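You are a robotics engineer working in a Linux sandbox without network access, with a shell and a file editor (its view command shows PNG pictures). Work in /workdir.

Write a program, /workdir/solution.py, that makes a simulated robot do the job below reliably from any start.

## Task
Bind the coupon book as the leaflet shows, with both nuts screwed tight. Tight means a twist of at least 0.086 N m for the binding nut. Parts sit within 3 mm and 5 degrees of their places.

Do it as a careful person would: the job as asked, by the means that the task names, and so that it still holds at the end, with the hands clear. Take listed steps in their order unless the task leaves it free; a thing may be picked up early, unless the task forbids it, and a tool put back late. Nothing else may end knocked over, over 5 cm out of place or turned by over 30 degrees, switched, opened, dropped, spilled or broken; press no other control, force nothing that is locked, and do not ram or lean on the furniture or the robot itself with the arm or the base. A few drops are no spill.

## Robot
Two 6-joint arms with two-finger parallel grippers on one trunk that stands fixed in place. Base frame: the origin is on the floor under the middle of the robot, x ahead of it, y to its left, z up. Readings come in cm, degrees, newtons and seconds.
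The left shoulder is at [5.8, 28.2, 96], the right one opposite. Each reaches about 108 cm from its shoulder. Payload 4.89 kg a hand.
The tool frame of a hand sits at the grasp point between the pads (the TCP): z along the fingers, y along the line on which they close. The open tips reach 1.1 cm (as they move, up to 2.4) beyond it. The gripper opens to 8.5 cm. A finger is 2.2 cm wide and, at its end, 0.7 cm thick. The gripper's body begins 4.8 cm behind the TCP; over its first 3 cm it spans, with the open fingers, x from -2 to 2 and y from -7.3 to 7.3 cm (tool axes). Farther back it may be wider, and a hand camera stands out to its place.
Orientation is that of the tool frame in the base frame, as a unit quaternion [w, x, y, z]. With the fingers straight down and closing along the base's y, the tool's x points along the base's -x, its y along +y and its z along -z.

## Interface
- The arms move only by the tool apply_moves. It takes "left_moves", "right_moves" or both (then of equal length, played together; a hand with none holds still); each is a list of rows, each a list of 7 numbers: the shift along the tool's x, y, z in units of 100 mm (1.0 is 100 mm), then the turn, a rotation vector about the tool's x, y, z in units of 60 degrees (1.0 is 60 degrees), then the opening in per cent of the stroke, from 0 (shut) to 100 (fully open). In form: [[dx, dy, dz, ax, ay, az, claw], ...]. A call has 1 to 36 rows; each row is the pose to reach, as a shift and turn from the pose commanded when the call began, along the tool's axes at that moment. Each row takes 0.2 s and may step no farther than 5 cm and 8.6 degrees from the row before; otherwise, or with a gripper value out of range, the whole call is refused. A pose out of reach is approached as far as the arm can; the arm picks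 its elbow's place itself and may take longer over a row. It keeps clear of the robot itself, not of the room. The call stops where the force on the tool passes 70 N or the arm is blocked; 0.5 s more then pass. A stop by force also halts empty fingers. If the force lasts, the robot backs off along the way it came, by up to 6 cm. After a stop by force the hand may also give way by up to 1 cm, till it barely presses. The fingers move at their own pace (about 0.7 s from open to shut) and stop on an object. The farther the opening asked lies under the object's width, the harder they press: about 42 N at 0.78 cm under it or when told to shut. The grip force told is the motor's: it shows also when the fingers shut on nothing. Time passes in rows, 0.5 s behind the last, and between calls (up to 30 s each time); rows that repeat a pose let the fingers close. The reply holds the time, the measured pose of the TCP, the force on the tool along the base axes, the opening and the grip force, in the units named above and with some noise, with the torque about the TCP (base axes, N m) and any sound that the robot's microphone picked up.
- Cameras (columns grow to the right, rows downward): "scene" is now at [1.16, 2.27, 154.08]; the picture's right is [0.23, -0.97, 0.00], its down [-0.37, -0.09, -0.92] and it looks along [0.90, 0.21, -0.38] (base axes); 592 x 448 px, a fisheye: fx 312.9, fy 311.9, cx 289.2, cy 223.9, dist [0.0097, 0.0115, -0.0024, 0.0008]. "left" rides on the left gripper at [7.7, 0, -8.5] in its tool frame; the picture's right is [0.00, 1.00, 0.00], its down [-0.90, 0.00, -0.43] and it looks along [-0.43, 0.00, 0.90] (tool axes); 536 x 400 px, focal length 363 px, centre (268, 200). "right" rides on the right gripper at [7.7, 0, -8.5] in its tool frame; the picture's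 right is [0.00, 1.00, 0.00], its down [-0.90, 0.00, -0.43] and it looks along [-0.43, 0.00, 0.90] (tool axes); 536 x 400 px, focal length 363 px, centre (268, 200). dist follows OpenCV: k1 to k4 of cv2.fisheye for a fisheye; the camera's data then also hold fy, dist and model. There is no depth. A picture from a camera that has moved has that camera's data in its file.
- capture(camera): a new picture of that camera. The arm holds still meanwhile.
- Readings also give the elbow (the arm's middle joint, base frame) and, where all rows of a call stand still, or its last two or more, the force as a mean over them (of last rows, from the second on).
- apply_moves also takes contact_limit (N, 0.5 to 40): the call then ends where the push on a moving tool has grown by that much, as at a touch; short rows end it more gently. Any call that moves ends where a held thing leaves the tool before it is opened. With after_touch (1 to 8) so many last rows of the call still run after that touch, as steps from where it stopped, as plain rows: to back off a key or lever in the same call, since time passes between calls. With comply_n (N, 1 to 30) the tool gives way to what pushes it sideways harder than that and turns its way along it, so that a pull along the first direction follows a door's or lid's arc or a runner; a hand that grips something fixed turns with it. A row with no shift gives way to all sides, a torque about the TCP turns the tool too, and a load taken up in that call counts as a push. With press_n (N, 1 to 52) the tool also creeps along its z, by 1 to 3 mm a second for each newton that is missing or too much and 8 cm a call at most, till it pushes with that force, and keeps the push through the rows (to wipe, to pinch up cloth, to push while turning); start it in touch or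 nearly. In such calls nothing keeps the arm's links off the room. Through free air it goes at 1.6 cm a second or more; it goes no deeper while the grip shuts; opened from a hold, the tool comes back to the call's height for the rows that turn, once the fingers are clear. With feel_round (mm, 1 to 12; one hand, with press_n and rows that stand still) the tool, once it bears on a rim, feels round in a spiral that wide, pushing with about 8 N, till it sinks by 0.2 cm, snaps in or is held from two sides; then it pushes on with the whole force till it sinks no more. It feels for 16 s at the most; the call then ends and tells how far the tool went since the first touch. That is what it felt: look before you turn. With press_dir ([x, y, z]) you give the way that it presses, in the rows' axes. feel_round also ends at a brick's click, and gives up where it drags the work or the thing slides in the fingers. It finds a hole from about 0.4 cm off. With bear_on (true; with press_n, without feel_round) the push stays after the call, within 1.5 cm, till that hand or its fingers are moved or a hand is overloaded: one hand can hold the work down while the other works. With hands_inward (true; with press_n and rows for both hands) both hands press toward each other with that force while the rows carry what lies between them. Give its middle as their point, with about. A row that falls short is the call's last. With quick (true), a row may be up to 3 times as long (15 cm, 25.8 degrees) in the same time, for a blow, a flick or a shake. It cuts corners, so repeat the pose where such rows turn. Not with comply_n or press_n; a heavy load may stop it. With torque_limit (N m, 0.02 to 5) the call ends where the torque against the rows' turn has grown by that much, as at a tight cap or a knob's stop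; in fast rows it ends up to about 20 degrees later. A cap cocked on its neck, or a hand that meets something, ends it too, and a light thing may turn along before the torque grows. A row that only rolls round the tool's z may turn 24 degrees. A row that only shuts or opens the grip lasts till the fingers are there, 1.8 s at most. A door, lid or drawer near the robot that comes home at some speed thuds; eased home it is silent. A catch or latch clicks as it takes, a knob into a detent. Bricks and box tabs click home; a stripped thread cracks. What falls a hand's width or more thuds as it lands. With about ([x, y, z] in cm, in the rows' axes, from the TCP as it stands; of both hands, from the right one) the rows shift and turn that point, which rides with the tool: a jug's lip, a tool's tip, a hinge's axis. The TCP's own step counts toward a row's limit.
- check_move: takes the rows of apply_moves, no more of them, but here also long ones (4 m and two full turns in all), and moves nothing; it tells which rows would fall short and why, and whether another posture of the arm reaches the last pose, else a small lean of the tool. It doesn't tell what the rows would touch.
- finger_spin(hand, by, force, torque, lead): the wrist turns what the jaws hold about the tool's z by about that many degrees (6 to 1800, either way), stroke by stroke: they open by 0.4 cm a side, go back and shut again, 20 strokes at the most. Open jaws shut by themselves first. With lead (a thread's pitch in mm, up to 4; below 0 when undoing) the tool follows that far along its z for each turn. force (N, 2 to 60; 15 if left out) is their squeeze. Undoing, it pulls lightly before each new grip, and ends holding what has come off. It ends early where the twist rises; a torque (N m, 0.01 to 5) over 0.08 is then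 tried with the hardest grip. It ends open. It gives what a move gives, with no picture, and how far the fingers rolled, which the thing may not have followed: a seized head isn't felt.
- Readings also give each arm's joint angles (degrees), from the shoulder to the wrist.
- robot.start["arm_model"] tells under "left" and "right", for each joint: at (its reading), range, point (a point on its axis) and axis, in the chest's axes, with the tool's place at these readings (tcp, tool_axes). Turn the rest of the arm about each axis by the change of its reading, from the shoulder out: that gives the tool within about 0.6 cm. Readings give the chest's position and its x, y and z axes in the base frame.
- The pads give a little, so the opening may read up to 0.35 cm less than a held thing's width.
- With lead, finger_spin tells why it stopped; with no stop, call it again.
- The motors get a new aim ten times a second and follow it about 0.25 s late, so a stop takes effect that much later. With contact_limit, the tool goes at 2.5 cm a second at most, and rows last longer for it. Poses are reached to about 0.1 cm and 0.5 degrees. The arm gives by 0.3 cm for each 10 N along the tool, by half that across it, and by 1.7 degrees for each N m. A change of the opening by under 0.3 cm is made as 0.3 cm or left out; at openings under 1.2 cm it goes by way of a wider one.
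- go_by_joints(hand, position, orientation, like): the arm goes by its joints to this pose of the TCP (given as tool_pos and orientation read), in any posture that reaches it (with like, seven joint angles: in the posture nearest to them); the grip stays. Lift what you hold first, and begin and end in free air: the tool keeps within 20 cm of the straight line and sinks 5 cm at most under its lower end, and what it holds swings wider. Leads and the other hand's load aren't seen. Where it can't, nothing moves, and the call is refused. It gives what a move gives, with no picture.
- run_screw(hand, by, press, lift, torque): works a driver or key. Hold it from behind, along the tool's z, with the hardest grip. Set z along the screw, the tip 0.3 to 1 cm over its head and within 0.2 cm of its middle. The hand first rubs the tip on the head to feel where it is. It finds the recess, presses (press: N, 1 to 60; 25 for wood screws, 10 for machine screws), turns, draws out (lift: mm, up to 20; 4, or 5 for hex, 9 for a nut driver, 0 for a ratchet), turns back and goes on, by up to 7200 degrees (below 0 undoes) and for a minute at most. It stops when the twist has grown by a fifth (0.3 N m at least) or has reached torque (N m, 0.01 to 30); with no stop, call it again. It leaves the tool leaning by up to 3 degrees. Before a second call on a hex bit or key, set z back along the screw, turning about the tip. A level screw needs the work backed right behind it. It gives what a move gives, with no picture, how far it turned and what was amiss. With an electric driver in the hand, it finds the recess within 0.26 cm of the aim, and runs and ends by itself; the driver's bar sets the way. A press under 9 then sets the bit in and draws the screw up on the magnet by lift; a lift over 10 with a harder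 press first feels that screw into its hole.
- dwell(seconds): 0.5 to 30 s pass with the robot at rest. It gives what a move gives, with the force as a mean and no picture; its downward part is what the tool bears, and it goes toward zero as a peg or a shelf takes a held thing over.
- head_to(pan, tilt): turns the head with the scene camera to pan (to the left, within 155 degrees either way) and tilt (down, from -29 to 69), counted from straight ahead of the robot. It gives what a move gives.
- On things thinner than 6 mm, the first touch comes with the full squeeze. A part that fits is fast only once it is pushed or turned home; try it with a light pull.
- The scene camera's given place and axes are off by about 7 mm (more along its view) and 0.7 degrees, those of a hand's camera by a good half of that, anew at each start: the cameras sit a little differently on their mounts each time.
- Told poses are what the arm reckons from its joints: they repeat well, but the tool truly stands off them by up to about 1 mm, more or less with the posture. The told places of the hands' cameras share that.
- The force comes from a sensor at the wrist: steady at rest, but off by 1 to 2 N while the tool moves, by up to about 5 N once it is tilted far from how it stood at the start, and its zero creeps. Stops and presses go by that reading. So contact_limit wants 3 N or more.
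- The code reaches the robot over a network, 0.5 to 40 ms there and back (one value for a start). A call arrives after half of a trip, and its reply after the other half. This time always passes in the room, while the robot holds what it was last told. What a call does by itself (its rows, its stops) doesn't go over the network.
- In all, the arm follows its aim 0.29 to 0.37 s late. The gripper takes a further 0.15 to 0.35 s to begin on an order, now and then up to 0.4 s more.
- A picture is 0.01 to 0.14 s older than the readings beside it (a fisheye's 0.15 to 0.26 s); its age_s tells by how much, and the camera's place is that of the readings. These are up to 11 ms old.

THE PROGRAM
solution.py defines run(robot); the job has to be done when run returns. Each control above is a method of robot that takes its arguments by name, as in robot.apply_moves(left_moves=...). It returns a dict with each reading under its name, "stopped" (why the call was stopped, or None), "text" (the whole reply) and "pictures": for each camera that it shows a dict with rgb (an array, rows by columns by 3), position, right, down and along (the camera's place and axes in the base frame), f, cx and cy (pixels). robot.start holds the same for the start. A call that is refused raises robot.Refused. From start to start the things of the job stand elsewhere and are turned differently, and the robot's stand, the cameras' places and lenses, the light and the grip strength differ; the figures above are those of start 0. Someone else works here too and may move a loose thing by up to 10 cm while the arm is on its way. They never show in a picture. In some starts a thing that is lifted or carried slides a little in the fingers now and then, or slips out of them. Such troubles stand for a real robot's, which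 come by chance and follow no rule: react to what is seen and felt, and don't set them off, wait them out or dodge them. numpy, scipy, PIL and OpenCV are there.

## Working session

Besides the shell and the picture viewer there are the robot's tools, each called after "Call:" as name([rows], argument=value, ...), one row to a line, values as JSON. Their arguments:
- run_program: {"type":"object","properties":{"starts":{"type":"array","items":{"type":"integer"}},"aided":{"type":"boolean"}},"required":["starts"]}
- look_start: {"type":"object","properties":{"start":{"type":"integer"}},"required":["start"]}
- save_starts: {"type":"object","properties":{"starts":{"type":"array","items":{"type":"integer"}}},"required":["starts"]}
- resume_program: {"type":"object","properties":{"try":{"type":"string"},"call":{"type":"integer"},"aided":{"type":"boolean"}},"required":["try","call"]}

Start 0 reads:
time: 0.0
left_tool_pos: [67.88, 27.56, 107.02]
left_orientation: [0.0, 0.001, 1.0, 0.0]
left_wrist_force: [0.0, 0.0, 0.0]
left_moment: [0.0, 0.0, 0.0]
left_grip_width: 8.53
left_grasp_force: 0.0
left_joint angles: [0.9, 18.1, 0.0, 79.4, 97.6, 90.0, 0.9]
left_elbow: [19.2, 41.12, 136.41]
right_tool_pos: [50.66, -23.92, 104.3]
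right_orientation: [0.0, 0.0, 1.0, 0.0]
right_wrist_force: [0.0, 0.0, 0.0]
right_moment: [0.0, 0.0, 0.0]
right_grip_width: 8.53
right_grasp_force: 0.0
right_joint angles: [5.9, -2.2, 0.0, 106.9, 104.7, 90.0, 5.9]
right_elbow: [4.32, -41.51, 138.5]
chest position: [0.01, 0.0, 96.01]
chest axes: [[1.0, -0.0004, 0.0], [0.0004, 1.0, 0.0], [0.0, 0.0, 1.0]]
head pan, tilt: [13.1, 22.4]
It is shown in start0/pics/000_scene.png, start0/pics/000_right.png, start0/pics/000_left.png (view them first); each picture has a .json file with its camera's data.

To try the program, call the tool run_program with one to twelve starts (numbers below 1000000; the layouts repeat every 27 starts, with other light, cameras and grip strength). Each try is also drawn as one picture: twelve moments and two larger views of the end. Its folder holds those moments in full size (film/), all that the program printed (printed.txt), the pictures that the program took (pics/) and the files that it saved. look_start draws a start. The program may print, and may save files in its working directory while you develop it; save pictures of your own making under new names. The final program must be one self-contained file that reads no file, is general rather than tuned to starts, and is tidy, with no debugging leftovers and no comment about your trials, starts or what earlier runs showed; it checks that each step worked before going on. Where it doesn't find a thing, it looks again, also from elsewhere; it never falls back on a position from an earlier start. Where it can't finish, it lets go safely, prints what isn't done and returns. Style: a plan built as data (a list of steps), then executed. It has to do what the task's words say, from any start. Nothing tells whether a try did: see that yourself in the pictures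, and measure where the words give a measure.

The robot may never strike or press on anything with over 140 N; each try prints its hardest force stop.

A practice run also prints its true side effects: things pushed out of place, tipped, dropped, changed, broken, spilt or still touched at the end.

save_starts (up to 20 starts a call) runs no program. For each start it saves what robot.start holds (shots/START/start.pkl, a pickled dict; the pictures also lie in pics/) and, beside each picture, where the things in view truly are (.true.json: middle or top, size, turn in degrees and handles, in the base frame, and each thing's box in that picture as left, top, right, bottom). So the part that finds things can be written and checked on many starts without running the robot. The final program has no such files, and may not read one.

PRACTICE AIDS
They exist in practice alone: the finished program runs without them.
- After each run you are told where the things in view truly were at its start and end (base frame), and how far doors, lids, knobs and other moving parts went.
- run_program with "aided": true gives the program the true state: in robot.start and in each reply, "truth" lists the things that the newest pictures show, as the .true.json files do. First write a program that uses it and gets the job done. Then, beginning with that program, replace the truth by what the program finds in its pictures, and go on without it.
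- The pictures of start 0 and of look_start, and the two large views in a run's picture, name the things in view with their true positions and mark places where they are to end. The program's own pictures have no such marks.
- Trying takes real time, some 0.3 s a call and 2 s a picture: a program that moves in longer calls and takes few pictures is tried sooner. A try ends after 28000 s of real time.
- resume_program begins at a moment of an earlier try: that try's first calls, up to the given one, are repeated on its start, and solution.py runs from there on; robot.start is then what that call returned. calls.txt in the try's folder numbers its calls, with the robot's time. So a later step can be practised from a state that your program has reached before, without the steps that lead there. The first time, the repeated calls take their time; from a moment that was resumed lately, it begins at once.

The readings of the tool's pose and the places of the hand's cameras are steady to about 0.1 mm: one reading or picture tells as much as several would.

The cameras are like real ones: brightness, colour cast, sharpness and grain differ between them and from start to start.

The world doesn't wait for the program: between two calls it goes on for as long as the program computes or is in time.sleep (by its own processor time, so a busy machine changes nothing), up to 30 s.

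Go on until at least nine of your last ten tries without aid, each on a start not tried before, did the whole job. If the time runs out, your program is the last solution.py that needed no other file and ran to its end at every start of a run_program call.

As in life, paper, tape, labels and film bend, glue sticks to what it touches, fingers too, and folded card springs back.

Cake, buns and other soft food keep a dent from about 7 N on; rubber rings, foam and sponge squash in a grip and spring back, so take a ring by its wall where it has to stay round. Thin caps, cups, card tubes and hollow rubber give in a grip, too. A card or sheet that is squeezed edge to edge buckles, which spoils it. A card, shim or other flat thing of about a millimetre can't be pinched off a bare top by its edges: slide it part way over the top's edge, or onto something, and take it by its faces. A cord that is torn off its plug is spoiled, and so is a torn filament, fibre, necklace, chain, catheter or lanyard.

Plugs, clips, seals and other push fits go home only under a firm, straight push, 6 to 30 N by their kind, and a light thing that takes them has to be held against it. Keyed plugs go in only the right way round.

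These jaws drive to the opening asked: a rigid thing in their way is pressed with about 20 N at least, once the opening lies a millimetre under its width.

```bash
cd /workdir; ls -laR . | head -50; cat start0/pics/*.json; nproc; python3 -c "import numpy, scipy, cv2, PIL; print(numpy.__version__, scipy.__version__, cv2.__version__, PIL.__version__)"; python3 --version; pip list 2>/dev/null
```

```text
.:
total 16
drwxr-xr-x  4 agent agent 4096 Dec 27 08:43 .
drwxr-xr-x 22 root  root  4096 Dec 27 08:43 ..
drwxr-xr-x  2 agent agent 4096 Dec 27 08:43 pics
drwxr-xr-x  3 agent agent 4096 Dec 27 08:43 start0

./pics:
total 8
drwxr-xr-x 2 agent agent 4096 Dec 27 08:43 .
drwxr-xr-x 4 agent agent 4096 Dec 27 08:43 ..

./start0:
total 12
drwxr-xr-x 3 agent agent 4096 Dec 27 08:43 .
drwxr-xr-x 4 agent agent 4096 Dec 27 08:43 ..
drwxr-xr-x 2 agent agent 4096 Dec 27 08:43 pics

./start0/pics:
total 964
drwxr-xr-x 2 agent agent   4096 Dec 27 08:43 .
drwxr-xr-x 3 agent agent   4096 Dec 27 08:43 ..
-rw-r--r-- 1 agent agent    195 Jan  1  1970 000_left.json
-rw-r--r-- 1 agent agent 220442 Jan  1  1970 000_left.png
-rw-r--r-- 1 agent agent    192 Jan  1  1970 000_right.json
-rw-r--r-- 1 agent agent 316567 Jan  1  1970 000_right.png
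-rw-r--r-- 1 agent agent    269 Jan  1  1970 000_scene.json
-rw-r--r-- 1 agent agent 424112 Jan  1  1970 000_scene.png
{"position": [60.12, 27.52, 115.52], "right": [0.0011, 1.0, -0.0015], "down": [0.9028, -0.0004, 0.4302], "along": [0.4302, -0.0019, -0.9028], "f": 363.3, "cx": 268.0, "cy": 200.0, "age_s": 0.041}{"position": [42.96, -23.91, 112.67], "right": [-0.0003, 1.0, -0.0009], "down": [0.9028, 0.0006, 0.43], "along": [0.43, -0.0007, -0.9028], "f": 363.3, "cx": 268.0, "cy": 200.0, "age_s": 0.021}{"position": [1.16, 2.27, 154.08], "right": [0.2264, -0.974, 0.0], "down": [-0.3708, -0.0862, -0.9247], "along": [0.9007, 0.2093, -0.3807], "f": 312.9, "cx": 289.2, "cy": 223.9, "fy": 311.9, "dist": [0.0097, 0.0115, -0.0024, 0.0008], "model": "fisheye", "age_s": 0.233}2
2.3.5 1.16.1 4.12.0 12.3.0
Python 3.13.15
```

View /workdir/start0/pics/000_scene.png

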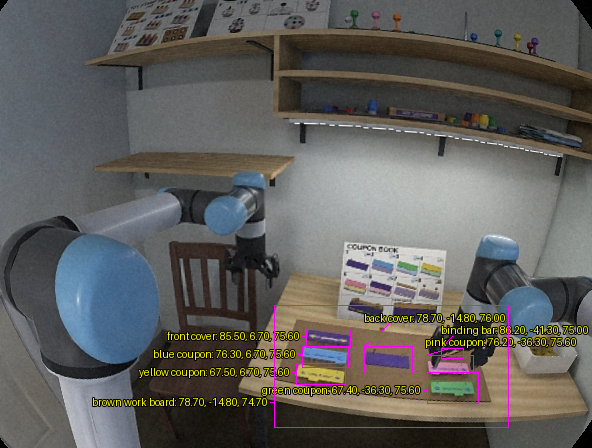

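View /workdir/start0/pics/000_right.png

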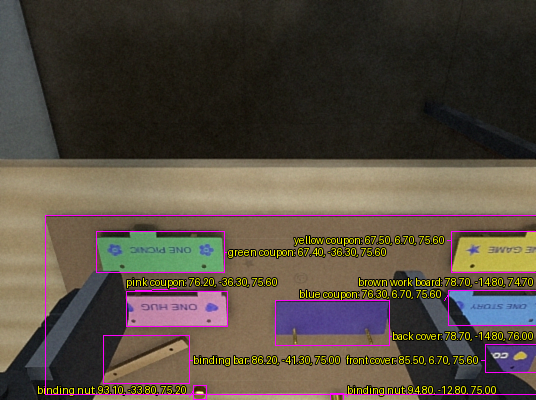

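View /workdir/start0/pics/000_left.png

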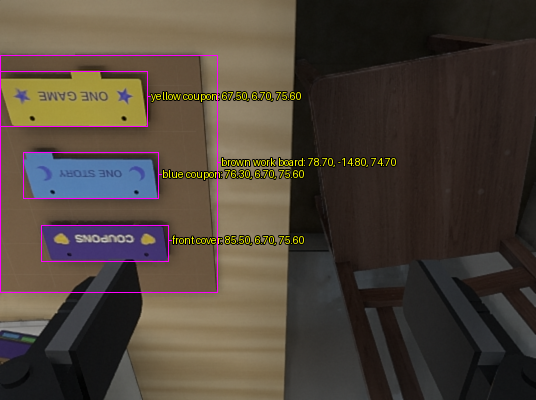

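Call:
save_starts(starts=[0,1,2,3,4,5,6,7,8,9,10,11,12,13,14,15,16,17,18,19])

```text
shots/0: start.pkl, pics/000_scene.true.json, pics/000_right.true.json, pics/000_left.true.json
shots/1: start.pkl, pics/000_scene.true.json, pics/000_right.true.json, pics/000_left.true.json
shots/2: start.pkl, pics/000_scene.true.json, pics/000_right.true.json, pics/000_left.true.json
shots/3: start.pkl, pics/000_scene.true.json, pics/000_right.true.json, pics/000_left.true.json
shots/4: start.pkl, pics/000_scene.true.json, pics/000_right.true.json, pics/000_left.true.json
shots/5: start.pkl, pics/000_scene.true.json, pics/000_right.true.json, pics/000_left.true.json
shots/6: start.pkl, pics/000_scene.true.json, pics/000_right.true.json, pics/000_left.true.json
shots/7: start.pkl, pics/000_scene.true.json, pics/000_right.true.json, pics/000_left.true.json
shots/8: start.pkl, pics/000_scene.true.json, pics/000_right.true.json, pics/000_left.true.json
shots/9: start.pkl, pics/000_scene.true.json, pics/000_right.true.json, pics/000_left.true.json
shots/10: start.pkl, pics/000_scene.true.json, pics/000_right.true.json, pics/000_left.true.json
shots/11: start.pkl, pics/000_scene.true.json, pics/000_right.true.json, pics/000_left.true.json
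shots/12: start.pkl, pics/000_scene.true.json, pics/000_right.true.json, pics/000_left.true.json
shots/13: start.pkl, pics/000_scene.true.json, pics/000_right.true.json, pics/000_left.true.json
shots/14: start.pkl, pics/000_scene.true.json, pics/000_right.true.json, pics/000_left.true.json
shots/15: start.pkl, pics/000_scene.true.json, pics/000_right.true.json, pics/000_left.true.json
shots/16: start.pkl, pics/000_scene.true.json, pics/000_right.true.json, pics/000_left.true.json
shots/17: start.pkl, pics/000_scene.true.json, pics/000_right.true.json, pics/000_left.true.json
shots/18: start.pkl, pics/000_scene.true.json, pics/000_right.true.json, pics/000_left.true.json
shots/19: start.pkl, pics/000_scene.true.json, pics/000_right.true.json, pics/000_left.true.json
```

Call:
look_start(start=1)

```text
time: 0.0
left_tool_pos: [67.03, 15.18, 100.39]
left_orientation: [0.001, 0.0, 1.0, 0.0]
left_wrist_force: [0.0, 0.0, 0.0]
left_moment: [0.0, 0.0, 0.0]
left_grip_width: 8.51
left_grasp_force: 0.0
left_joint angles: [12.1, 24.1, 0.0, 81.0, 105.2, 90.0, 12.1]
left_elbow: [22.9, 37.69, 134.79]
right_tool_pos: [68.98, -30.36, 99.89]
right_orientation: [0.0, 0.0, 1.0, 0.0]
right_wrist_force: [0.0, 0.0, 0.0]
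right_moment: [0.0, 0.0, 0.0]
right_grip_width: 8.51
right_grasp_force: 0.0
right_joint angles: [-1.6, 21.0, 0.0, 86.2, 107.1, 90.0, -1.6]
right_elbow: [21.19, -41.68, 135.7]
chest position: [-0.01, -0.02, 96.02]
chest axes: [[1.0, -0.0004, 0.0], [0.0004, 1.0, 0.0], [0.0, 0.0, 1.0]]
head pan, tilt: [-35.7, 37.1]
pictures: runs/002_start1/pics/000_scene.png, runs/002_start1/pics/000_right.png, runs/002_start1/pics/000_left.png
```

```bash
cd /workdir; cat shots/0/pics/000_scene.true.json; echo; cat shots/0/pics/000_right.true.json | head -c 1500; echo; python3 -c "
import pickle
s=pickle.load(open('shots/0/start.pkl','rb'))
for k,v in s.items():
    if k=='pictures':
        for c,p in v.items(): print(c,{a:(b if a!='rgb' else b.shape) for a,b in p.items()})
    else: print(k,':',v)
"
```

```text
{"time_s": 0.0, "things": [{"name": "blue coupon", "centre": [76.3, 6.7, 75.6], "size": [14.8, 5.7, 0.2], "yaw": -90.0, "tilt": 0, "foot_top_z": [75.5, 75.7], "box": [302, 346, 348, 367]}, {"name": "green coupon", "centre": [67.4, -36.3, 75.6], "size": [14.8, 5.7, 0.2], "yaw": -90.0, "tilt": 0, "foot_top_z": [75.5, 75.7], "box": [427, 372, 478, 403]}, {"name": "yellow coupon", "centre": [67.5, 6.7, 75.6], "size": [14.8, 5.7, 0.2], "yaw": -90.0, "tilt": 0, "foot_top_z": [75.5, 75.7], "box": [296, 363, 345, 384]}, {"name": "pink coupon", "centre": [76.2, -36.3, 75.6], "size": [14.8, 5.7, 0.2], "yaw": -90.0, "tilt": 0, "foot_top_z": [75.5, 75.7], "box": [425, 355, 473, 381]}, {"name": "front cover", "centre": [85.5, 6.7, 75.6], "size": [15.2, 5.1, 0.3], "yaw": -90.0, "tilt": 0, "foot_top_z": [75.5, 75.8], "box": [306, 329, 350, 347]}, {"name": "binding bar", "centre": [86.2, -41.3, 75.0], "size": [14.8, 1.6, 0.9], "yaw": -61.0, "tilt": 0, "foot_top_z": [74.6, 75.5], "box": [441, 348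, 463, 358]}, {"name": "binding nut", "centre": [94.8, -12.8, 75.0], "size": [1.9, 1.9, 1.2], "yaw": -93.0, "tilt": 39, "foot_top_z": [73.8, 76.2]}, {"name": "binding nut", "centre": [93.1, -33.8, 75.2], "size": [1.9, 1.9, 1.2], "yaw": 122.0, "tilt": 0, "foot_top_z": [74.6, 75.8]}, {"name": "back cover", "centre": [78.7, -14.8, 76.0], "size": [15.2, 5.8, 2.8], "yaw": -90.0, "tilt": 0, "foot_top_z": [74.6, 77.4], "box": [364, 346, 412, 373]}, {"name": "brown work board", "centre": [78.7, -14.8, 74.7], "size": [70.0, 31.0, 1.5], "yaw": -90.0, "tilt": 0, "foot_top_z": [74.0, 75.5], "box": [274, 305, 508, 427]}]}
{"time_s": 0.0, "things": [{"name": "blue coupon", "centre": [76.3, 6.7, 75.6], "size": [14.8, 5.7, 0.2], "yaw": -90.0, "tilt": 0, "foot_top_z": [75.5, 75.7], "box": [448, 290, 536, 325]}, {"name": "green coupon", "centre": [67.4, -36.3, 75.6], "size": [14.8, 5.7, 0.2], "yaw": -90.0, "tilt": 0, "foot_top_z": [75.5, 75.7], "box": [96, 231, 224, 272]}, {"name": "yellow coupon", "centre": [67.5, 6.7, 75.6], "size": [14.8, 5.7, 0.2], "yaw": -90.0, "tilt": 0, "foot_top_z": [75.5, 75.7], "box": [451, 231, 536, 272]}, {"name": "pink coupon", "centre": [76.2, -36.3, 75.6], "size": [14.8, 5.7, 0.2], "yaw": -90.0, "tilt": 0, "foot_top_z": [75.5, 75.7], "box": [126, 291, 227, 326]}, {"name": "front cover", "centre": [85.5, 6.7, 75.6], "size": [15.2, 5.1, 0.3], "yaw": -90.0, "tilt": 0, "foot_top_z": [75.5, 75.8], "box": [485, 344, 536, 372]}, {"name": "binding bar", "centre": [86.2, -41.3, 75.0], "size": [14.8, 1.6, 0.9], "yaw": -61.0, "tilt": 0, "foot_top_z": [74.6, 75.5], "box": [103, 335, 189, 383]}, {"name": "binding nut", "centre": [94.8, -12.8, 75.0], "size": [1.9, 1.9, 1.2], "yaw": -93.0, "tilt": 39, "foot_top_z": [73.8, 76.2], "box": [330, 393, 343, 400]}, {"name": "binding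 nut", "centre": [93.1, -33.8, 75.2], "size": [1.9, 1.9, 1.2], "yaw": 122.0, "tilt": 0, "foot_top_z": [74.6, 75.8], "box": [193, 385, 206, 399]}, {"name": "back cover", "centre": [78.7, -14.8, 76.0], "size": [15.2, 5.8, 2.8], "yaw": -90.0, "tilt": 0, "foot_top_z": [74.6, 77.4], "box": [275, 300, 389, 345]}, {"n
stopped : None
text : time: 0.0
left_tool_pos: [67.88, 27.56, 107.02]
left_orientation: [0.0, 0.001, 1.0, 0.0]
left_wrist_force: [0.0, 0.0, 0.0]
left_moment: [0.0, 0.0, 0.0]
left_grip_width: 8.53
left_grasp_force: 0.0
left_joint angles: [0.9, 18.1, 0.0, 79.4, 97.6, 90.0, 0.9]
left_elbow: [19.2, 41.12, 136.41]
right_tool_pos: [50.66, -23.92, 104.3]
right_orientation: [0.0, 0.0, 1.0, 0.0]
right_wrist_force: [0.0, 0.0, 0.0]
right_moment: [0.0, 0.0, 0.0]
right_grip_width: 8.53
right_grasp_force: 0.0
right_joint angles: [5.9, -2.2, 0.0, 106.9, 104.7, 90.0, 5.9]
right_elbow: [4.32, -41.51, 138.5]
chest position: [0.01, 0.0, 96.01]
chest axes: [[1.0, -0.0004, 0.0], [0.0004, 1.0, 0.0], [0.0, 0.0, 1.0]]
head pan, tilt: [13.1, 22.4]
time : 0.0
left_tool_pos : [67.88, 27.56, 107.02]
left_orientation : [0.0, 0.001, 1.0, 0.0]
left_wrist_force : [0.0, 0.0, 0.0]
left_moment : [0.0, 0.0, 0.0]
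left_grip_width : 8.53
left_grasp_force : 0.0
left_joint angles : [0.9, 18.1, 0.0, 79.4, 97.6, 90.0, 0.9]
left_elbow : [19.2, 41.12, 136.41]
right_tool_pos : [50.66, -23.92, 104.3]
right_orientation : [0.0, 0.0, 1.0, 0.0]
right_wrist_force : [0.0, 0.0, 0.0]
right_moment : [0.0, 0.0, 0.0]
right_grip_width : 8.53
right_grasp_force : 0.0
right_joint angles : [5.9, -2.2, 0.0, 106.9, 104.7, 90.0, 5.9]
right_elbow : [4.32, -41.51, 138.5]
chest position : [0.01, 0.0, 96.01]
chest axes : [[1.0, -0.0004, 0.0], [0.0004, 1.0, 0.0], [0.0, 0.0, 1.0]]
head pan, tilt : [13.1, 22.4]
scene {'position': array([  1.16,   2.27, 154.08]), 'right': array([ 0.2264, -0.974 ,  0.    ]), 'down': array([-0.3708, -0.0862, -0.9247]), 'along': array([ 0.9007,  0.2093, -0.3807]), 'f': 312.9, 'cx': 289.2, 'cy': 223.9, 'fy': 311.9, 'dist': array([ 0.0097,  0.0115, -0.0024,  0.0008]), 'model': 'fisheye', 'age_s': 0.233, 'rgb': (448, 592, 3)}
right {'position': array([ 42.96, -23.91, 112.67]), 'right': array([-3.e-04,  1.e+00, -9.e-04]), 'down': array([9.028e-01, 6.000e-04, 4.300e-01]), 'along': array([ 4.300e-01, -7.000e-04, -9.028e-01]), 'f': 363.3, 'cx': 268.0, 'cy': 200.0, 'age_s': 0.021, 'rgb': (400, 536, 3)}
left {'position': array([ 60.12,  27.52, 115.52]), 'right': array([ 0.0011,  1.    , -0.0015]), 'down': array([ 9.028e-01, -4.000e-04,  4.302e-01]), 'along': array([ 0.4302, -0.0019, -0.9028]), 'f': 363.3, 'cx': 268.0, 'cy': 200.0, 'age_s': 0.041, 'rgb': (400, 536, 3)}
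arm_model : {'left': {'at': [0.94, 18.14, 0.0, 79.43, 97.58, 89.99, 0.89], 'range': [[-170.0, 170.0], [-95.0, 112.0], [0.0, 0.0], [2.0, 164.0], [-66.0, 273.0], [-170.0, 170.0], [-175.0, 175.0]], 'point': [[6.0, 42.0, 0.0], [5.77, 28.2, 0.0], [5.77, 28.2, 0.0], [19.22, 41.08, 40.39], [58.07, 40.44, 35.22], [57.86, 27.74, 35.22], [67.86, 27.58, 25.22]], 'axis': [[0.0, 0.0, -1.0], [0.0165, 0.9999, 0.0], [0.0, 0.0, 0.0], [0.0165, 0.9999, 0.0], [-0.0165, -0.9999, 0.0], [0.9999, -0.0165, 0.0001], [-0.0001, 0.0002, 1.0]], 'slides': [False, False, False, False, False, False, False], 'tcp': [67.86, 27.57, 11.02], 'tool_axes': [[-1.0, 0.001, -0.0001], [0.001, 1.0, -0.0002], [0.0001, -0.0002, -1.0]]}, 'right': {'at': [5.9, -2.17, 0.0, 106.9, 104.75, 89.98, 5.9], 'range': [[-170.0, 170.0], [-95.0, 112.0], [0.0, 0.0], [2.0, 164.0], [-66.0, 273.0], [-170.0, 170.0], [-175.0, 175.0]], 'point': [[6.0, -42.0, 0.0], [4.58, -28.27, 0.0], [4.58, -28.27, 0.0], [4.33, -41.47, 42.47], [42.04, -37.57, 32.5], [40.73, -24.94, 32.5], [50.68, -23.91, 22.5]], 'axis': [[0.0, 0.0, 1.0], [-0.1028, 0.9947, 0.0], [0.0, 0.0, 0.0], [-0.1028, 0.9947, 0.0], [0.1028, -0.9947, 0.0], [-0.9947, -0.1028, -0.0003], [0.0002, 0.0004, -1.0]], 'slides': [False, False, False, False, False, False, False], 'tcp': [50.68, -23.9, 8.3], 'tool_axes': [[-1.0, 0.0, -0.0002], [0.0, 1.0, 0.0004], [0.0002, 0.0004, -1.0]]}}
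```

View /workdir/runs/002_start1/pics/000_scene.png

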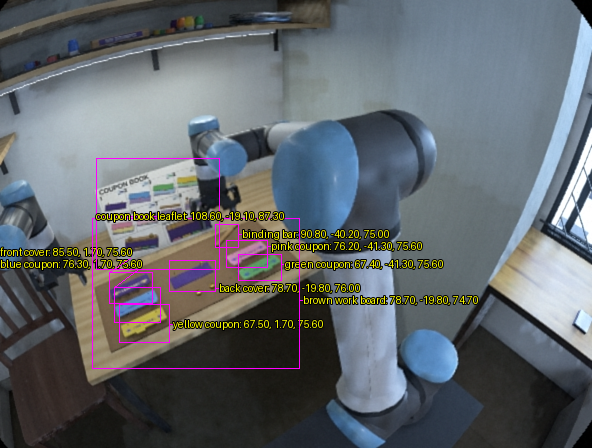

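View /workdir/runs/002_start1/pics/000_right.png

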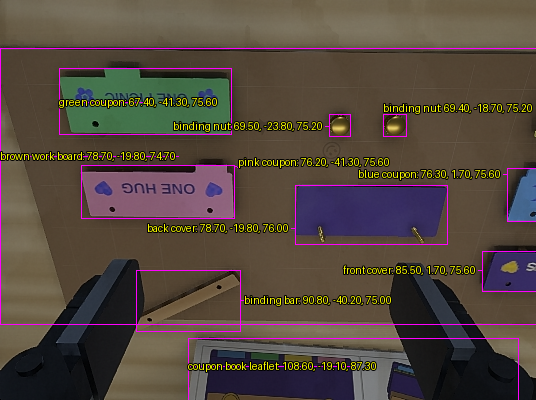

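Call:
save_starts(starts=[20,21,22,23,24,25,26,27,28,29,30,31,32,33,34,35,36,37,38,39])

```text
shots/20: start.pkl, pics/000_scene.true.json, pics/000_right.true.json, pics/000_left.true.json
shots/21: start.pkl, pics/000_scene.true.json, pics/000_right.true.json, pics/000_left.true.json
shots/22: start.pkl, pics/000_scene.true.json, pics/000_right.true.json, pics/000_left.true.json
shots/23: start.pkl, pics/000_scene.true.json, pics/000_right.true.json, pics/000_left.true.json
shots/24: start.pkl, pics/000_scene.true.json, pics/000_right.true.json, pics/000_left.true.json
shots/25: start.pkl, pics/000_scene.true.json, pics/000_right.true.json, pics/000_left.true.json
shots/26: start.pkl, pics/000_scene.true.json, pics/000_right.true.json, pics/000_left.true.json
shots/27: start.pkl, pics/000_scene.true.json, pics/000_right.true.json, pics/000_left.true.json
shots/28: start.pkl, pics/000_scene.true.json, pics/000_right.true.json, pics/000_left.true.json
shots/29: start.pkl, pics/000_scene.true.json, pics/000_right.true.json, pics/000_left.true.json
shots/30: start.pkl, pics/000_scene.true.json, pics/000_right.true.json, pics/000_left.true.json
shots/31: start.pkl, pics/000_scene.true.json, pics/000_right.true.json, pics/000_left.true.json
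shots/32: start.pkl, pics/000_scene.true.json, pics/000_right.true.json, pics/000_left.true.json
shots/33: start.pkl, pics/000_scene.true.json, pics/000_right.true.json, pics/000_left.true.json
shots/34: start.pkl, pics/000_scene.true.json, pics/000_right.true.json, pics/000_left.true.json
shots/35: start.pkl, pics/000_scene.true.json, pics/000_right.true.json, pics/000_left.true.json
shots/36: start.pkl, pics/000_scene.true.json, pics/000_right.true.json, pics/000_left.true.json
shots/37: start.pkl, pics/000_scene.true.json, pics/000_right.true.json, pics/000_left.true.json
shots/38: start.pkl, pics/000_scene.true.json, pics/000_right.true.json, pics/000_left.true.json
shots/39: start.pkl, pics/000_scene.true.json, pics/000_right.true.json, pics/000_left.true.json
```

```bash
cd /workdir; cat > tab.py <<'E'
import json,glob,pickle,sys
for s in range(40):
    th={}
    for c in ['scene','left','right']:
        try: d=json.load(open(f'shots/{s}/pics/000_{c}.true.json'))
        except: continue
        for t in d['things']:
            th[(t['name'],tuple(t['centre']))]=t
    st=pickle.load(open(f'shots/{s}/start.pkl','rb'))
    print('==',s,st['left_tool_pos'],st['right_tool_pos'],st['head pan, tilt'],st['chest position'])
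    for k in sorted(th):
        t=th[k]
        if s>=27 and 'nut' not in t['name'] and 'back' not in t['name']: continue
        print('   ',t['name'],t['centre'],t['yaw'],t['tilt'], t['size'] if s==0 or 'leaf' in t['name'] else '')
E
python3 tab.py
```

```text
== 0 [67.88, 27.56, 107.02] [50.66, -23.92, 104.3] [13.1, 22.4] [0.01, 0.0, 96.01]
    back cover [78.7, -14.8, 76.0] -90.0 0 [15.2, 5.8, 2.8]
    binding bar [86.2, -41.3, 75.0] -61.0 0 [14.8, 1.6, 0.9]
    binding nut [93.1, -33.8, 75.2] 122.0 0 [1.9, 1.9, 1.2]
    binding nut [94.8, -12.8, 75.0] -93.0 39 [1.9, 1.9, 1.2]
    blue coupon [76.3, 6.7, 75.6] -90.0 0 [14.8, 5.7, 0.2]
    brown work board [78.7, -14.8, 74.7] -90.0 0 [70.0, 31.0, 1.5]
    front cover [85.5, 6.7, 75.6] -90.0 0 [15.2, 5.1, 0.3]
    green coupon [67.4, -36.3, 75.6] -90.0 0 [14.8, 5.7, 0.2]
    pink coupon [76.2, -36.3, 75.6] -90.0 0 [14.8, 5.7, 0.2]
    yellow coupon [67.5, 6.7, 75.6] -90.0 0 [14.8, 5.7, 0.2]
== 1 [67.03, 15.18, 100.39] [68.98, -30.36, 99.89] [-35.7, 37.1] [-0.01, -0.02, 96.02]
    back cover [78.7, -19.8, 76.0] -90.0 0 
    binding bar [90.8, -40.2, 75.0] 120.0 0 
    binding nut [69.4, -18.7, 75.2] 80.0 0 
    binding nut [69.5, -23.8, 75.2] -21.0 0 
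    blue coupon [76.3, 1.7, 75.6] -90.0 0 
    brown work board [78.7, -19.8, 74.7] -90.0 0 
    coupon book leaflet [108.6, -19.1, 87.3] -94.0 0 [42.0, 19.3, 26.5]
    front cover [85.5, 1.7, 75.6] -90.0 0 
    green coupon [67.4, -41.3, 75.6] -90.0 0 
    pink coupon [76.2, -41.3, 75.6] -90.0 0 
    yellow coupon [67.5, 1.7, 75.6] -90.0 0 
== 2 [55.74, 23.24, 104.4] [55.45, -21.39, 99.89] [-3.0, 42.3] [0.0, -0.0, 96.01]
    back cover [83.7, -4.8, 76.0] -90.0 0 
    binding bar [74.3, -1.1, 75.0] 95.0 0 
    binding nut [92.8, -14.1, 75.2] 21.0 0 
    blue coupon [81.3, 16.7, 75.6] -90.0 0 
    brown work board [83.7, -4.8, 74.7] -90.0 0 
    front cover [90.5, 16.7, 75.6] -90.0 0 
    green coupon [72.4, -26.3, 75.6] -90.0 0 
    pink coupon [81.2, -26.3, 75.6] -90.0 0 
    yellow coupon [72.5, 16.7, 75.6] -90.0 0 
== 3 [53.38, 31.94, 102.19] [53.29, -17.42, 103.47] [-7.0, 44.2] [0.01, -0.0, 96.0]
    back cover [78.7, -4.8, 76.0] -90.0 0 
    binding bar [89.0, -27.1, 75.0] -89.0 0 
    binding nut [68.6, 0.3, 75.2] 27.0 0 
    binding nut [90.7, -12.3, 75.2] 70.0 0 
    blue coupon [76.3, 16.7, 75.6] -90.0 0 
    brown work board [78.7, -4.8, 74.7] -90.0 0 
    front cover [85.5, 16.7, 75.6] -90.0 0 
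    green coupon [67.4, -26.3, 75.6] -90.0 0 
    pink coupon [76.2, -26.3, 75.6] -90.0 0 
    yellow coupon [67.5, 16.7, 75.6] -90.0 0 
== 4 [69.65, 33.19, 97.94] [53.32, -17.15, 105.06] [-9.5, 47.2] [-0.0, 0.0, 96.0]
    back cover [78.7, -9.8, 76.0] -90.0 0 
    binding bar [86.7, -27.8, 75.0] -116.0 0 
    binding nut [67.2, -8.8, 75.2] 77.0 0 
    binding nut [69.6, -4.1, 75.2] -153.0 0 
    blue coupon [76.3, 11.7, 75.6] -90.0 0 
    brown work board [78.7, -9.8, 74.7] -90.0 0 
    front cover [85.5, 11.7, 75.6] -90.0 0 
    green coupon [67.4, -31.3, 75.6] -90.0 0 
    pink coupon [76.2, -31.3, 75.6] -90.0 0 
    yellow coupon [67.5, 11.7, 75.6] -90.0 0 
== 5 [55.33, 34.25, 101.62] [63.16, -12.29, 101.71] [-17.7, 61.0] [0.01, 0.0, 95.97]
    back cover [88.7, 0.2, 76.0] -90.0 0 
    binding bar [92.9, -24.1, 75.0] -81.0 0 
    binding nut [72.2, 11.2, 74.9] -75.0 87 
    binding nut [84.7, -10.3, 75.2] -33.0 0 
    blue coupon [86.3, 21.7, 75.6] -90.0 0 
    brown work board [88.7, 0.2, 74.7] -90.0 0 
    front cover [95.5, 21.7, 75.6] -90.0 0 
    green coupon [77.4, -21.3, 75.6] -90.0 0 
    pink coupon [86.2, -21.3, 75.6] -90.0 0 
    yellow coupon [77.5, 21.7, 75.6] -90.0 0 
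== 6 [65.45, 37.96, 104.95] [55.47, -8.11, 101.1] [-17.7, 42.4] [-0.01, 0.0, 96.0]
    back cover [83.7, 0.2, 76.0] -90.0 0 
    binding bar [95.3, -17.0, 75.0] -75.0 0 
    binding nut [69.0, 7.6, 75.2] 49.0 0 
    binding nut [95.2, -1.9, 75.2] -46.0 0 
    blue coupon [81.3, 21.7, 75.6] -90.0 0 
    brown work board [83.7, 0.2, 74.7] -90.0 0 
    front cover [90.5, 21.7, 75.6] -90.0 0 
    green coupon [72.4, -21.3, 75.6] -90.0 0 
    pink coupon [81.2, -21.3, 75.6] -90.0 0 
    yellow coupon [72.5, 21.7, 75.6] -90.0 0 
== 7 [61.2, 30.21, 101.76] [68.72, -22.72, 101.47] [2.5, 21.6] [-0.0, 0.01, 95.98]
    back cover [78.7, -4.8, 76.0] -90.0 0 
    binding bar [64.0, -6.2, 75.0] 84.0 0 
    binding nut [94.8, -24.1, 75.0] -160.0 32 
    binding nut [95.0, 19.4, 74.9] 49.0 24 
    blue coupon [76.3, 16.7, 75.6] -90.0 0 
    brown work board [78.7, -4.8, 74.7] -90.0 0 
    front cover [85.5, 16.7, 75.6] -90.0 0 
    green coupon [67.4, -26.3, 75.6] -90.0 0 
    pink coupon [76.2, -26.3, 75.6] -90.0 0 
    yellow coupon [67.5, 16.7, 75.6] -90.0 0 
== 8 [55.78, 26.79, 104.4] [64.34, -28.04, 100.47] [-26.3, 63.7] [-0.0, 0.0, 96.0]
    back cover [83.7, -9.8, 76.0] -90.0 0 
    binding bar [86.8, -35.6, 75.0] 95.0 0 
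    binding nut [75.0, -10.0, 75.2] 41.0 0 
    binding nut [96.7, -26.6, 75.2] -153.0 0 
    blue coupon [81.3, 11.7, 75.6] -90.0 0 
    brown work board [83.7, -9.8, 74.7] -90.0 0 
    front cover [90.5, 11.7, 75.6] -90.0 0 
    green coupon [72.4, -31.3, 75.6] -90.0 0 
    pink coupon [81.2, -31.3, 75.6] -90.0 0 
    yellow coupon [72.5, 11.7, 75.6] -90.0 0 
== 9 [61.3, 20.62, 102.18] [48.65, -27.85, 106.64] [7.3, 19.3] [0.0, 0.01, 96.0]
    binding bar [96.4, -25.2, 75.0] 179.0 0 
    binding nut [79.5, -18.9, 75.2] 138.0 0 
    binding nut [93.1, -33.1, 75.2] -95.0 0 
    blue coupon [86.3, 6.7, 75.6] -90.0 0 
    front cover [95.5, 6.7, 75.6] -90.0 0 
    green coupon [77.4, -36.3, 75.6] -90.0 0 
    pink coupon [86.2, -36.3, 75.6] -90.0 0 
    yellow coupon [77.5, 6.7, 75.6] -90.0 0 
== 10 [56.93, 24.16, 102.22] [53.16, -17.88, 102.4] [-11.6, 43.1] [0.01, -0.0, 95.99]
    back cover [83.7, -14.8, 76.0] -90.0 0 
    binding bar [75.6, -12.8, 75.0] -80.0 0 
    binding nut [65.8, 5.0, 74.6] 89.0 0 
    blue coupon [81.3, 6.7, 75.6] -90.0 0 
    brown work board [83.7, -14.8, 74.7] -90.0 0 
    front cover [90.5, 6.7, 75.6] -90.0 0 
    green coupon [72.4, -36.3, 75.6] -90.0 0 
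    pink coupon [81.2, -36.3, 75.6] -90.0 0 
    yellow coupon [72.5, 6.7, 75.6] -90.0 0 
== 11 [62.24, 29.29, 102.56] [59.26, -16.95, 106.58] [-4.6, 43.6] [-0.0, -0.0, 96.0]
    back cover [78.7, -4.8, 76.0] -90.0 0 
    binding bar [88.8, -32.1, 75.0] -154.0 0 
    binding nut [70.8, -15.2, 75.2] 21.0 0 
    binding nut [93.5, -8.8, 75.2] -54.0 0 
    blue coupon [76.3, 16.7, 75.6] -90.0 0 
    brown work board [78.7, -4.8, 74.7] -90.0 0 
    front cover [85.5, 16.7, 75.6] -90.0 0 
    green coupon [67.4, -26.3, 75.6] -90.0 0 
    pink coupon [76.2, -26.3, 75.6] -90.0 0 
    yellow coupon [67.5, 16.7, 75.6] -90.0 0 
== 12 [67.52, 21.99, 105.2] [49.4, -26.34, 108.31] [-8.2, 52.6] [-0.0, 0.02, 96.01]
    binding bar [75.5, -20.6, 75.0] 97.0 0 
    binding nut [69.6, -17.5, 75.2] -34.0 0 
    binding nut [90.5, -30.1, 75.2] -168.0 0 
    blue coupon [81.3, 1.7, 75.6] -90.0 0 
    front cover [90.5, 1.7, 75.6] -90.0 0 
    green coupon [72.4, -41.3, 75.6] -90.0 0 
    pink coupon [81.2, -41.3, 75.6] -90.0 0 
    yellow coupon [72.5, 1.7, 75.6] -90.0 0 
== 13 [59.8, 22.09, 100.07] [65.29, -21.84, 106.15] [-20.1, 54.8] [0.0, 0.01, 96.0]
    back cover [83.7, -9.8, 76.0] -90.0 0 
    binding bar [92.4, -39.1, 75.0] -79.0 0 
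    binding nut [71.0, -6.2, 75.2] -99.0 0 
    binding nut [74.9, -3.6, 75.2] 134.0 0 
    blue coupon [81.3, 11.7, 75.6] -90.0 0 
    brown work board [83.7, -9.8, 74.7] -90.0 0 
    front cover [90.5, 11.7, 75.6] -90.0 0 
    green coupon [72.4, -31.3, 75.6] -90.0 0 
    pink coupon [81.2, -31.3, 75.6] -90.0 0 
    yellow coupon [72.5, 11.7, 75.6] -90.0 0 
== 14 [47.56, 38.76, 104.33] [60.82, -17.65, 103.28] [-14.9, 49.1] [-0.02, -0.0, 96.01]
    back cover [78.7, 0.2, 76.0] -90.0 0 
    binding bar [87.6, -16.5, 75.0] -108.0 0 
    binding nut [64.6, 7.4, 75.2] -169.0 0 
    binding nut [68.9, 6.5, 75.2] -96.0 0 
    blue coupon [76.3, 21.7, 75.6] -90.0 0 
    brown work board [78.7, 0.2, 74.7] -90.0 0 
    front cover [85.5, 21.7, 75.6] -90.0 0 
    green coupon [67.4, -21.3, 75.6] -90.0 0 
    pink coupon [76.2, -21.3, 75.6] -90.0 0 
    yellow coupon [67.5, 21.7, 75.6] -90.0 0 
== 15 [69.81, 25.4, 98.86] [56.44, -19.24, 103.7] [-10.9, 64.6] [0.01, 0.02, 96.01]
    back cover [83.7, -14.8, 76.0] -90.0 0 
    binding bar [93.7, -33.9, 75.0] -168.0 0 
    binding nut [66.9, -10.9, 74.9] 71.0 87 
    binding nut [93.7, -22.4, 75.2] -99.0 0 
    blue coupon [81.3, 6.7, 75.6] -90.0 0 
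    brown work board [83.7, -14.8, 74.7] -90.0 0 
    front cover [90.5, 6.7, 75.6] -90.0 0 
    green coupon [72.4, -36.3, 75.6] -90.0 0 
    pink coupon [81.2, -36.3, 75.6] -90.0 0 
    yellow coupon [72.5, 6.7, 75.6] -90.0 0 
== 16 [62.44, 28.66, 104.82] [69.53, -40.66, 105.37] [-0.7, 45.5] [-0.01, 0.0, 96.0]
    back cover [88.7, -14.8, 76.0] -90.0 0 
    binding bar [92.8, -32.7, 75.0] -77.0 0 
    binding nut [80.0, -23.6, 75.2] -19.0 0 
    blue coupon [86.3, 6.7, 75.6] -90.0 0 
    brown work board [88.7, -14.8, 74.7] -90.0 0 
    front cover [95.5, 6.7, 75.6] -90.0 0 
    green coupon [77.4, -36.3, 75.6] -90.0 0 
    pink coupon [86.2, -36.3, 75.6] -90.0 0 
    yellow coupon [77.5, 6.7, 75.6] -90.0 0 
== 17 [63.97, 25.49, 104.92] [71.61, -35.84, 98.52] [-28.0, 45.0] [-0.01, 0.01, 96.0]
    back cover [78.7, -9.8, 76.0] -90.0 0 
    binding bar [86.1, -41.0, 75.0] 95.0 0 
    binding nut [85.0, -17.0, 75.2] -117.0 0 
    binding nut [92.2, -21.0, 75.2] 172.0 0 
    blue coupon [76.3, 11.7, 75.6] -90.0 0 
    brown work board [78.7, -9.8, 74.7] -90.0 0 
    front cover [85.5, 11.7, 75.6] -90.0 0 
    green coupon [67.4, -31.3, 75.6] -90.0 0 
    pink coupon [76.2, -31.3, 75.6] -90.0 0 
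    yellow coupon [67.5, 11.7, 75.6] -90.0 0 
== 18 [56.62, 27.75, 98.29] [64.17, -23.77, 100.1] [-17.7, 34.4] [0.03, 0.0, 96.0]
    back cover [83.7, -4.8, 76.0] -90.0 0 
    binding bar [97.2, -31.0, 75.0] 3.0 0 
    binding nut [73.9, -6.7, 75.2] 29.0 0 
    binding nut [96.7, -26.5, 75.2] 72.0 0 
    blue coupon [81.3, 16.7, 75.6] -90.0 0 
    brown work board [83.7, -4.8, 74.7] -90.0 0 
    front cover [90.5, 16.7, 75.6] -90.0 0 
    green coupon [72.4, -26.3, 75.6] -90.0 0 
    pink coupon [81.2, -26.3, 75.6] -90.0 0 
    yellow coupon [72.5, 16.7, 75.6] -90.0 0 
== 19 [53.34, 17.3, 100.33] [50.67, -23.99, 107.53] [-11.1, 45.2] [-0.01, 0.01, 96.0]
    back cover [78.7, -14.8, 76.0] -90.0 0 
    binding bar [90.7, -30.3, 75.0] 86.0 0 
    binding nut [63.8, -16.3, 75.2] 93.0 0 
    binding nut [64.8, -21.8, 75.2] -124.0 0 
    blue coupon [76.3, 6.7, 75.6] -90.0 0 
    brown work board [78.7, -14.8, 74.7] -90.0 0 
    front cover [85.5, 6.7, 75.6] -90.0 0 
    green coupon [67.4, -36.3, 75.6] -90.0 0 
    pink coupon [76.2, -36.3, 75.6] -90.0 0 
    yellow coupon [67.5, 6.7, 75.6] -90.0 0 
== 20 [53.84, 15.56, 99.2] [54.36, -28.94, 101.67] [-32.8, 33.9] [-0.01, 0.0, 95.99]
    back cover [78.7, -14.8, 76.0] -90.0 0 
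    binding bar [84.2, -44.8, 75.0] 103.0 0 
    binding nut [89.5, -43.6, 75.2] 39.0 0 
    binding nut [89.9, -36.5, 75.2] -130.0 0 
    blue coupon [76.3, 6.7, 75.6] -90.0 0 
    brown work board [78.7, -14.8, 74.7] -90.0 0 
    front cover [85.4, 6.7, 75.6] -90.0 0 
    green coupon [67.4, -36.3, 75.6] -90.0 0 
    pink coupon [76.3, -36.3, 75.6] -90.0 0 
    yellow coupon [67.4, 6.7, 75.6] -90.0 0 
== 21 [51.9, 21.26, 100.4] [59.28, -28.87, 106.33] [1.1, 26.5] [0.01, 0.01, 96.01]
    back cover [78.7, -19.8, 76.0] -90.0 0 
    binding bar [91.2, -47.4, 75.0] -60.0 0 
    binding nut [67.4, -24.7, 75.2] 135.0 0 
    binding nut [91.5, -26.1, 75.2] -8.0 0 
    blue coupon [76.3, 1.7, 75.6] -90.0 0 
    brown work board [78.7, -19.8, 74.7] -90.0 0 
    front cover [85.5, 1.7, 75.6] -90.0 0 
    green coupon [67.4, -41.3, 75.6] -90.0 0 
    pink coupon [76.2, -41.3, 75.6] -90.0 0 
    yellow coupon [67.5, 1.7, 75.6] -90.0 0 
== 22 [61.11, 22.8, 98.63] [60.59, -27.68, 107.28] [-23.1, 21.5] [0.01, 0.02, 96.0]
    back cover [78.7, -19.8, 76.0] -90.0 0 
    binding bar [87.4, -41.9, 75.0] 55.0 0 
    binding nut [84.5, -23.0, 75.2] 60.0 0 
    binding nut [91.8, -17.3, 75.2] 6.0 0 
    blue coupon [76.3, 1.7, 75.6] -90.0 0 
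    brown work board [78.7, -19.8, 74.7] -90.0 0 
    front cover [85.5, 1.7, 75.6] -90.0 0 
    green coupon [67.4, -41.3, 75.6] -90.0 0 
    pink coupon [76.2, -41.3, 75.6] -90.0 0 
    yellow coupon [67.5, 1.7, 75.6] -90.0 0 
== 23 [53.84, 34.63, 100.33] [62.44, -22.6, 100.41] [-3.0, 42.0] [-0.0, 0.01, 96.01]
    back cover [83.7, -4.8, 76.0] -90.0 0 
    binding bar [92.2, -33.1, 75.0] -102.0 0 
    binding nut [86.5, -17.6, 75.2] -4.0 0 
    binding nut [97.1, -13.2, 75.2] -3.0 0 
    blue coupon [81.3, 16.7, 75.6] -90.0 0 
    brown work board [83.7, -4.8, 74.7] -90.0 0 
    front cover [90.5, 16.7, 75.6] -90.0 0 
    green coupon [72.4, -26.3, 75.6] -90.0 0 
    pink coupon [81.2, -26.3, 75.6] -90.0 0 
    yellow coupon [72.5, 16.7, 75.6] -90.0 0 
== 24 [62.15, 23.06, 104.87] [68.33, -27.34, 100.6] [-12.6, 55.8] [-0.01, 0.0, 96.01]
    back cover [78.7, -9.8, 76.0] -90.0 0 
    binding bar [89.3, -29.3, 75.0] -60.0 0 
    binding nut [67.1, -10.1, 75.2] -24.0 0 
    binding nut [71.4, -14.9, 75.2] 13.0 0 
    blue coupon [76.3, 11.7, 75.6] -90.0 0 
    brown work board [78.7, -9.8, 74.7] -90.0 0 
    front cover [85.5, 11.7, 75.6] -90.0 0 
    green coupon [67.4, -31.3, 75.6] -90.0 0 
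    pink coupon [76.2, -31.3, 75.6] -90.0 0 
    yellow coupon [67.5, 11.7, 75.6] -90.0 0 
== 25 [65.23, 24.19, 103.38] [69.22, -32.82, 105.79] [-3.0, 46.4] [-0.01, 0.0, 96.0]
    back cover [78.7, -14.8, 76.0] -90.0 0 
    binding bar [87.6, -41.6, 75.0] -127.0 0 
    binding nut [64.3, -19.4, 75.2] 72.0 0 
    binding nut [90.5, -14.0, 75.2] 100.0 0 
    blue coupon [76.3, 6.7, 75.6] -90.0 0 
    brown work board [78.7, -14.8, 74.7] -90.0 0 
    front cover [85.5, 6.7, 75.6] -90.0 0 
    green coupon [67.4, -36.3, 75.6] -90.0 0 
    pink coupon [76.2, -36.3, 75.6] -90.0 0 
    yellow coupon [67.5, 6.7, 75.6] -90.0 0 
== 26 [59.35, 28.73, 105.54] [59.47, -17.52, 108.04] [-2.5, 41.2] [0.0, 0.0, 96.0]
    binding bar [74.9, -4.7, 75.0] -61.0 0 
    binding nut [82.9, -6.3, 75.2] 46.0 0 
    binding nut [91.2, -15.0, 75.2] 69.0 0 
    blue coupon [86.3, 16.7, 75.6] -90.0 0 
    front cover [95.5, 16.7, 75.6] -90.0 0 
    green coupon [77.4, -26.3, 75.6] -90.0 0 
    pink coupon [86.2, -26.3, 75.6] -90.0 0 
    yellow coupon [77.5, 16.7, 75.6] -90.0 0 
== 27 [63.99, 25.52, 100.18] [49.43, -26.36, 107.79] [13.0, 57.2] [-0.02, 0.0, 95.99]
    binding nut [93.1, -33.8, 75.2] 122.0 0 
    binding nut [94.8, -12.8, 75.0] -93.0 39 
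== 28 [61.78, 20.67, 105.59] [54.46, -24.65, 105.76] [-14.7, 46.3] [-0.02, 0.01, 96.01]
    back cover [78.7, -19.8, 76.0] -90.0 0 
    binding nut [69.4, -18.7, 75.2] 80.0 0 
    binding nut [69.5, -23.8, 75.2] -21.0 0 
== 29 [62.64, 40.27, 104.73] [66.26, -19.36, 103.8] [0.2, 52.4] [0.02, -0.01, 96.01]
    back cover [83.7, -4.8, 76.0] -90.0 0 
    binding nut [92.8, -14.1, 75.2] 21.0 0 
    binding nut [94.5, -29.8, 75.2] -174.0 0 
== 30 [66.08, 40.79, 99.51] [64.11, -19.35, 106.36] [1.7, 43.8] [-0.01, -0.02, 96.01]
    back cover [78.7, -4.8, 76.0] -90.0 0 
    binding nut [68.6, 0.3, 75.2] 27.0 0 
    binding nut [90.7, -12.3, 75.2] 70.0 0 
== 31 [53.59, 29.73, 105.01] [56.59, -25.81, 98.71] [-20.1, 47.2] [0.01, -0.01, 95.99]
    back cover [78.7, -9.8, 76.0] -90.0 0 
    binding nut [67.2, -8.8, 75.2] 77.0 0 
    binding nut [69.6, -4.1, 75.2] -153.0 0 
== 32 [68.36, 37.97, 106.08] [53.96, -15.18, 104.56] [-13.0, 55.0] [0.01, -0.01, 96.01]
    binding nut [72.2, 11.2, 74.9] -75.0 87 
    binding nut [84.7, -10.3, 75.2] -33.0 0 
== 33 [65.01, 39.71, 99.37] [54.3, -13.94, 102.47] [-5.3, 46.8] [-0.0, -0.01, 96.0]
    back cover [83.7, 0.2, 76.0] -90.0 0 
    binding nut [69.0, 7.6, 75.2] 49.0 0 
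    binding nut [95.2, -1.9, 75.2] -46.0 0 
== 34 [52.97, 27.69, 101.61] [60.38, -16.18, 100.64] [7.1, 44.1] [0.01, 0.01, 96.01]
    back cover [78.7, -4.8, 76.0] -90.0 0 
    binding nut [94.8, -24.1, 75.0] -160.0 32 
== 35 [65.22, 28.71, 104.58] [55.82, -22.03, 107.92] [0.9, 58.2] [0.0, 0.0, 96.01]
    binding nut [75.0, -10.0, 75.2] 41.0 0 
    binding nut [96.7, -26.6, 75.2] -153.0 0 
== 36 [67.5, 28.67, 99.6] [56.6, -27.07, 107.61] [-17.8, 52.3] [0.01, 0.01, 96.0]
    binding nut [79.5, -18.9, 75.2] 138.0 0 
    binding nut [93.1, -33.1, 75.2] -95.0 0 
== 37 [68.64, 29.48, 106.46] [56.81, -28.98, 99.91] [-33.8, 31.6] [0.0, 0.0, 95.98]
    back cover [83.7, -14.8, 76.0] -90.0 0 
    binding nut [65.8, 5.1, 74.6] 89.0 0 
    binding nut [96.4, -39.2, 75.2] 16.0 0 
== 38 [66.5, 27.43, 108.67] [54.27, -13.93, 99.61] [3.8, 47.4] [-0.01, -0.0, 96.01]
    back cover [78.7, -4.8, 76.0] -90.0 0 
    binding nut [70.8, -15.2, 75.2] 21.0 0 
    binding nut [93.5, -8.8, 75.2] -54.0 0 
== 39 [54.77, 11.78, 106.21] [62.02, -37.19, 108.67] [1.3, 45.2] [-0.0, -0.0, 96.02]
    back cover [83.7, -19.8, 76.0] -90.0 0 
    binding nut [69.6, -17.5, 75.2] -34.0 0 
    binding nut [90.5, -30.1, 75.2] -168.0 0 
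```

```bash
cd /workdir; ls shots/0/pics; mkdir -p v; python3 -c "
from PIL import Image
im=Image.open('shots/0/pics/000_scene.png').crop((270,220,520,420)).resize((1250,1000),Image.LANCZOS); im.save('v/a.png')
ims=[Image.open(f'shots/{s}/pics/000_right.png') for s in [1,7,8,13,17,24]]
W=Image.new('RGB',(536*3,800))
for i,m in enumerate(ims): W.paste(m,(536*(i%3),400*(i//3)))
W.save('v/b.png')
"
```

```text
000_left.json
000_left.png
000_left.true.json
000_right.json
000_right.png
000_right.true.json
000_scene.json
000_scene.png
000_scene.true.json
```

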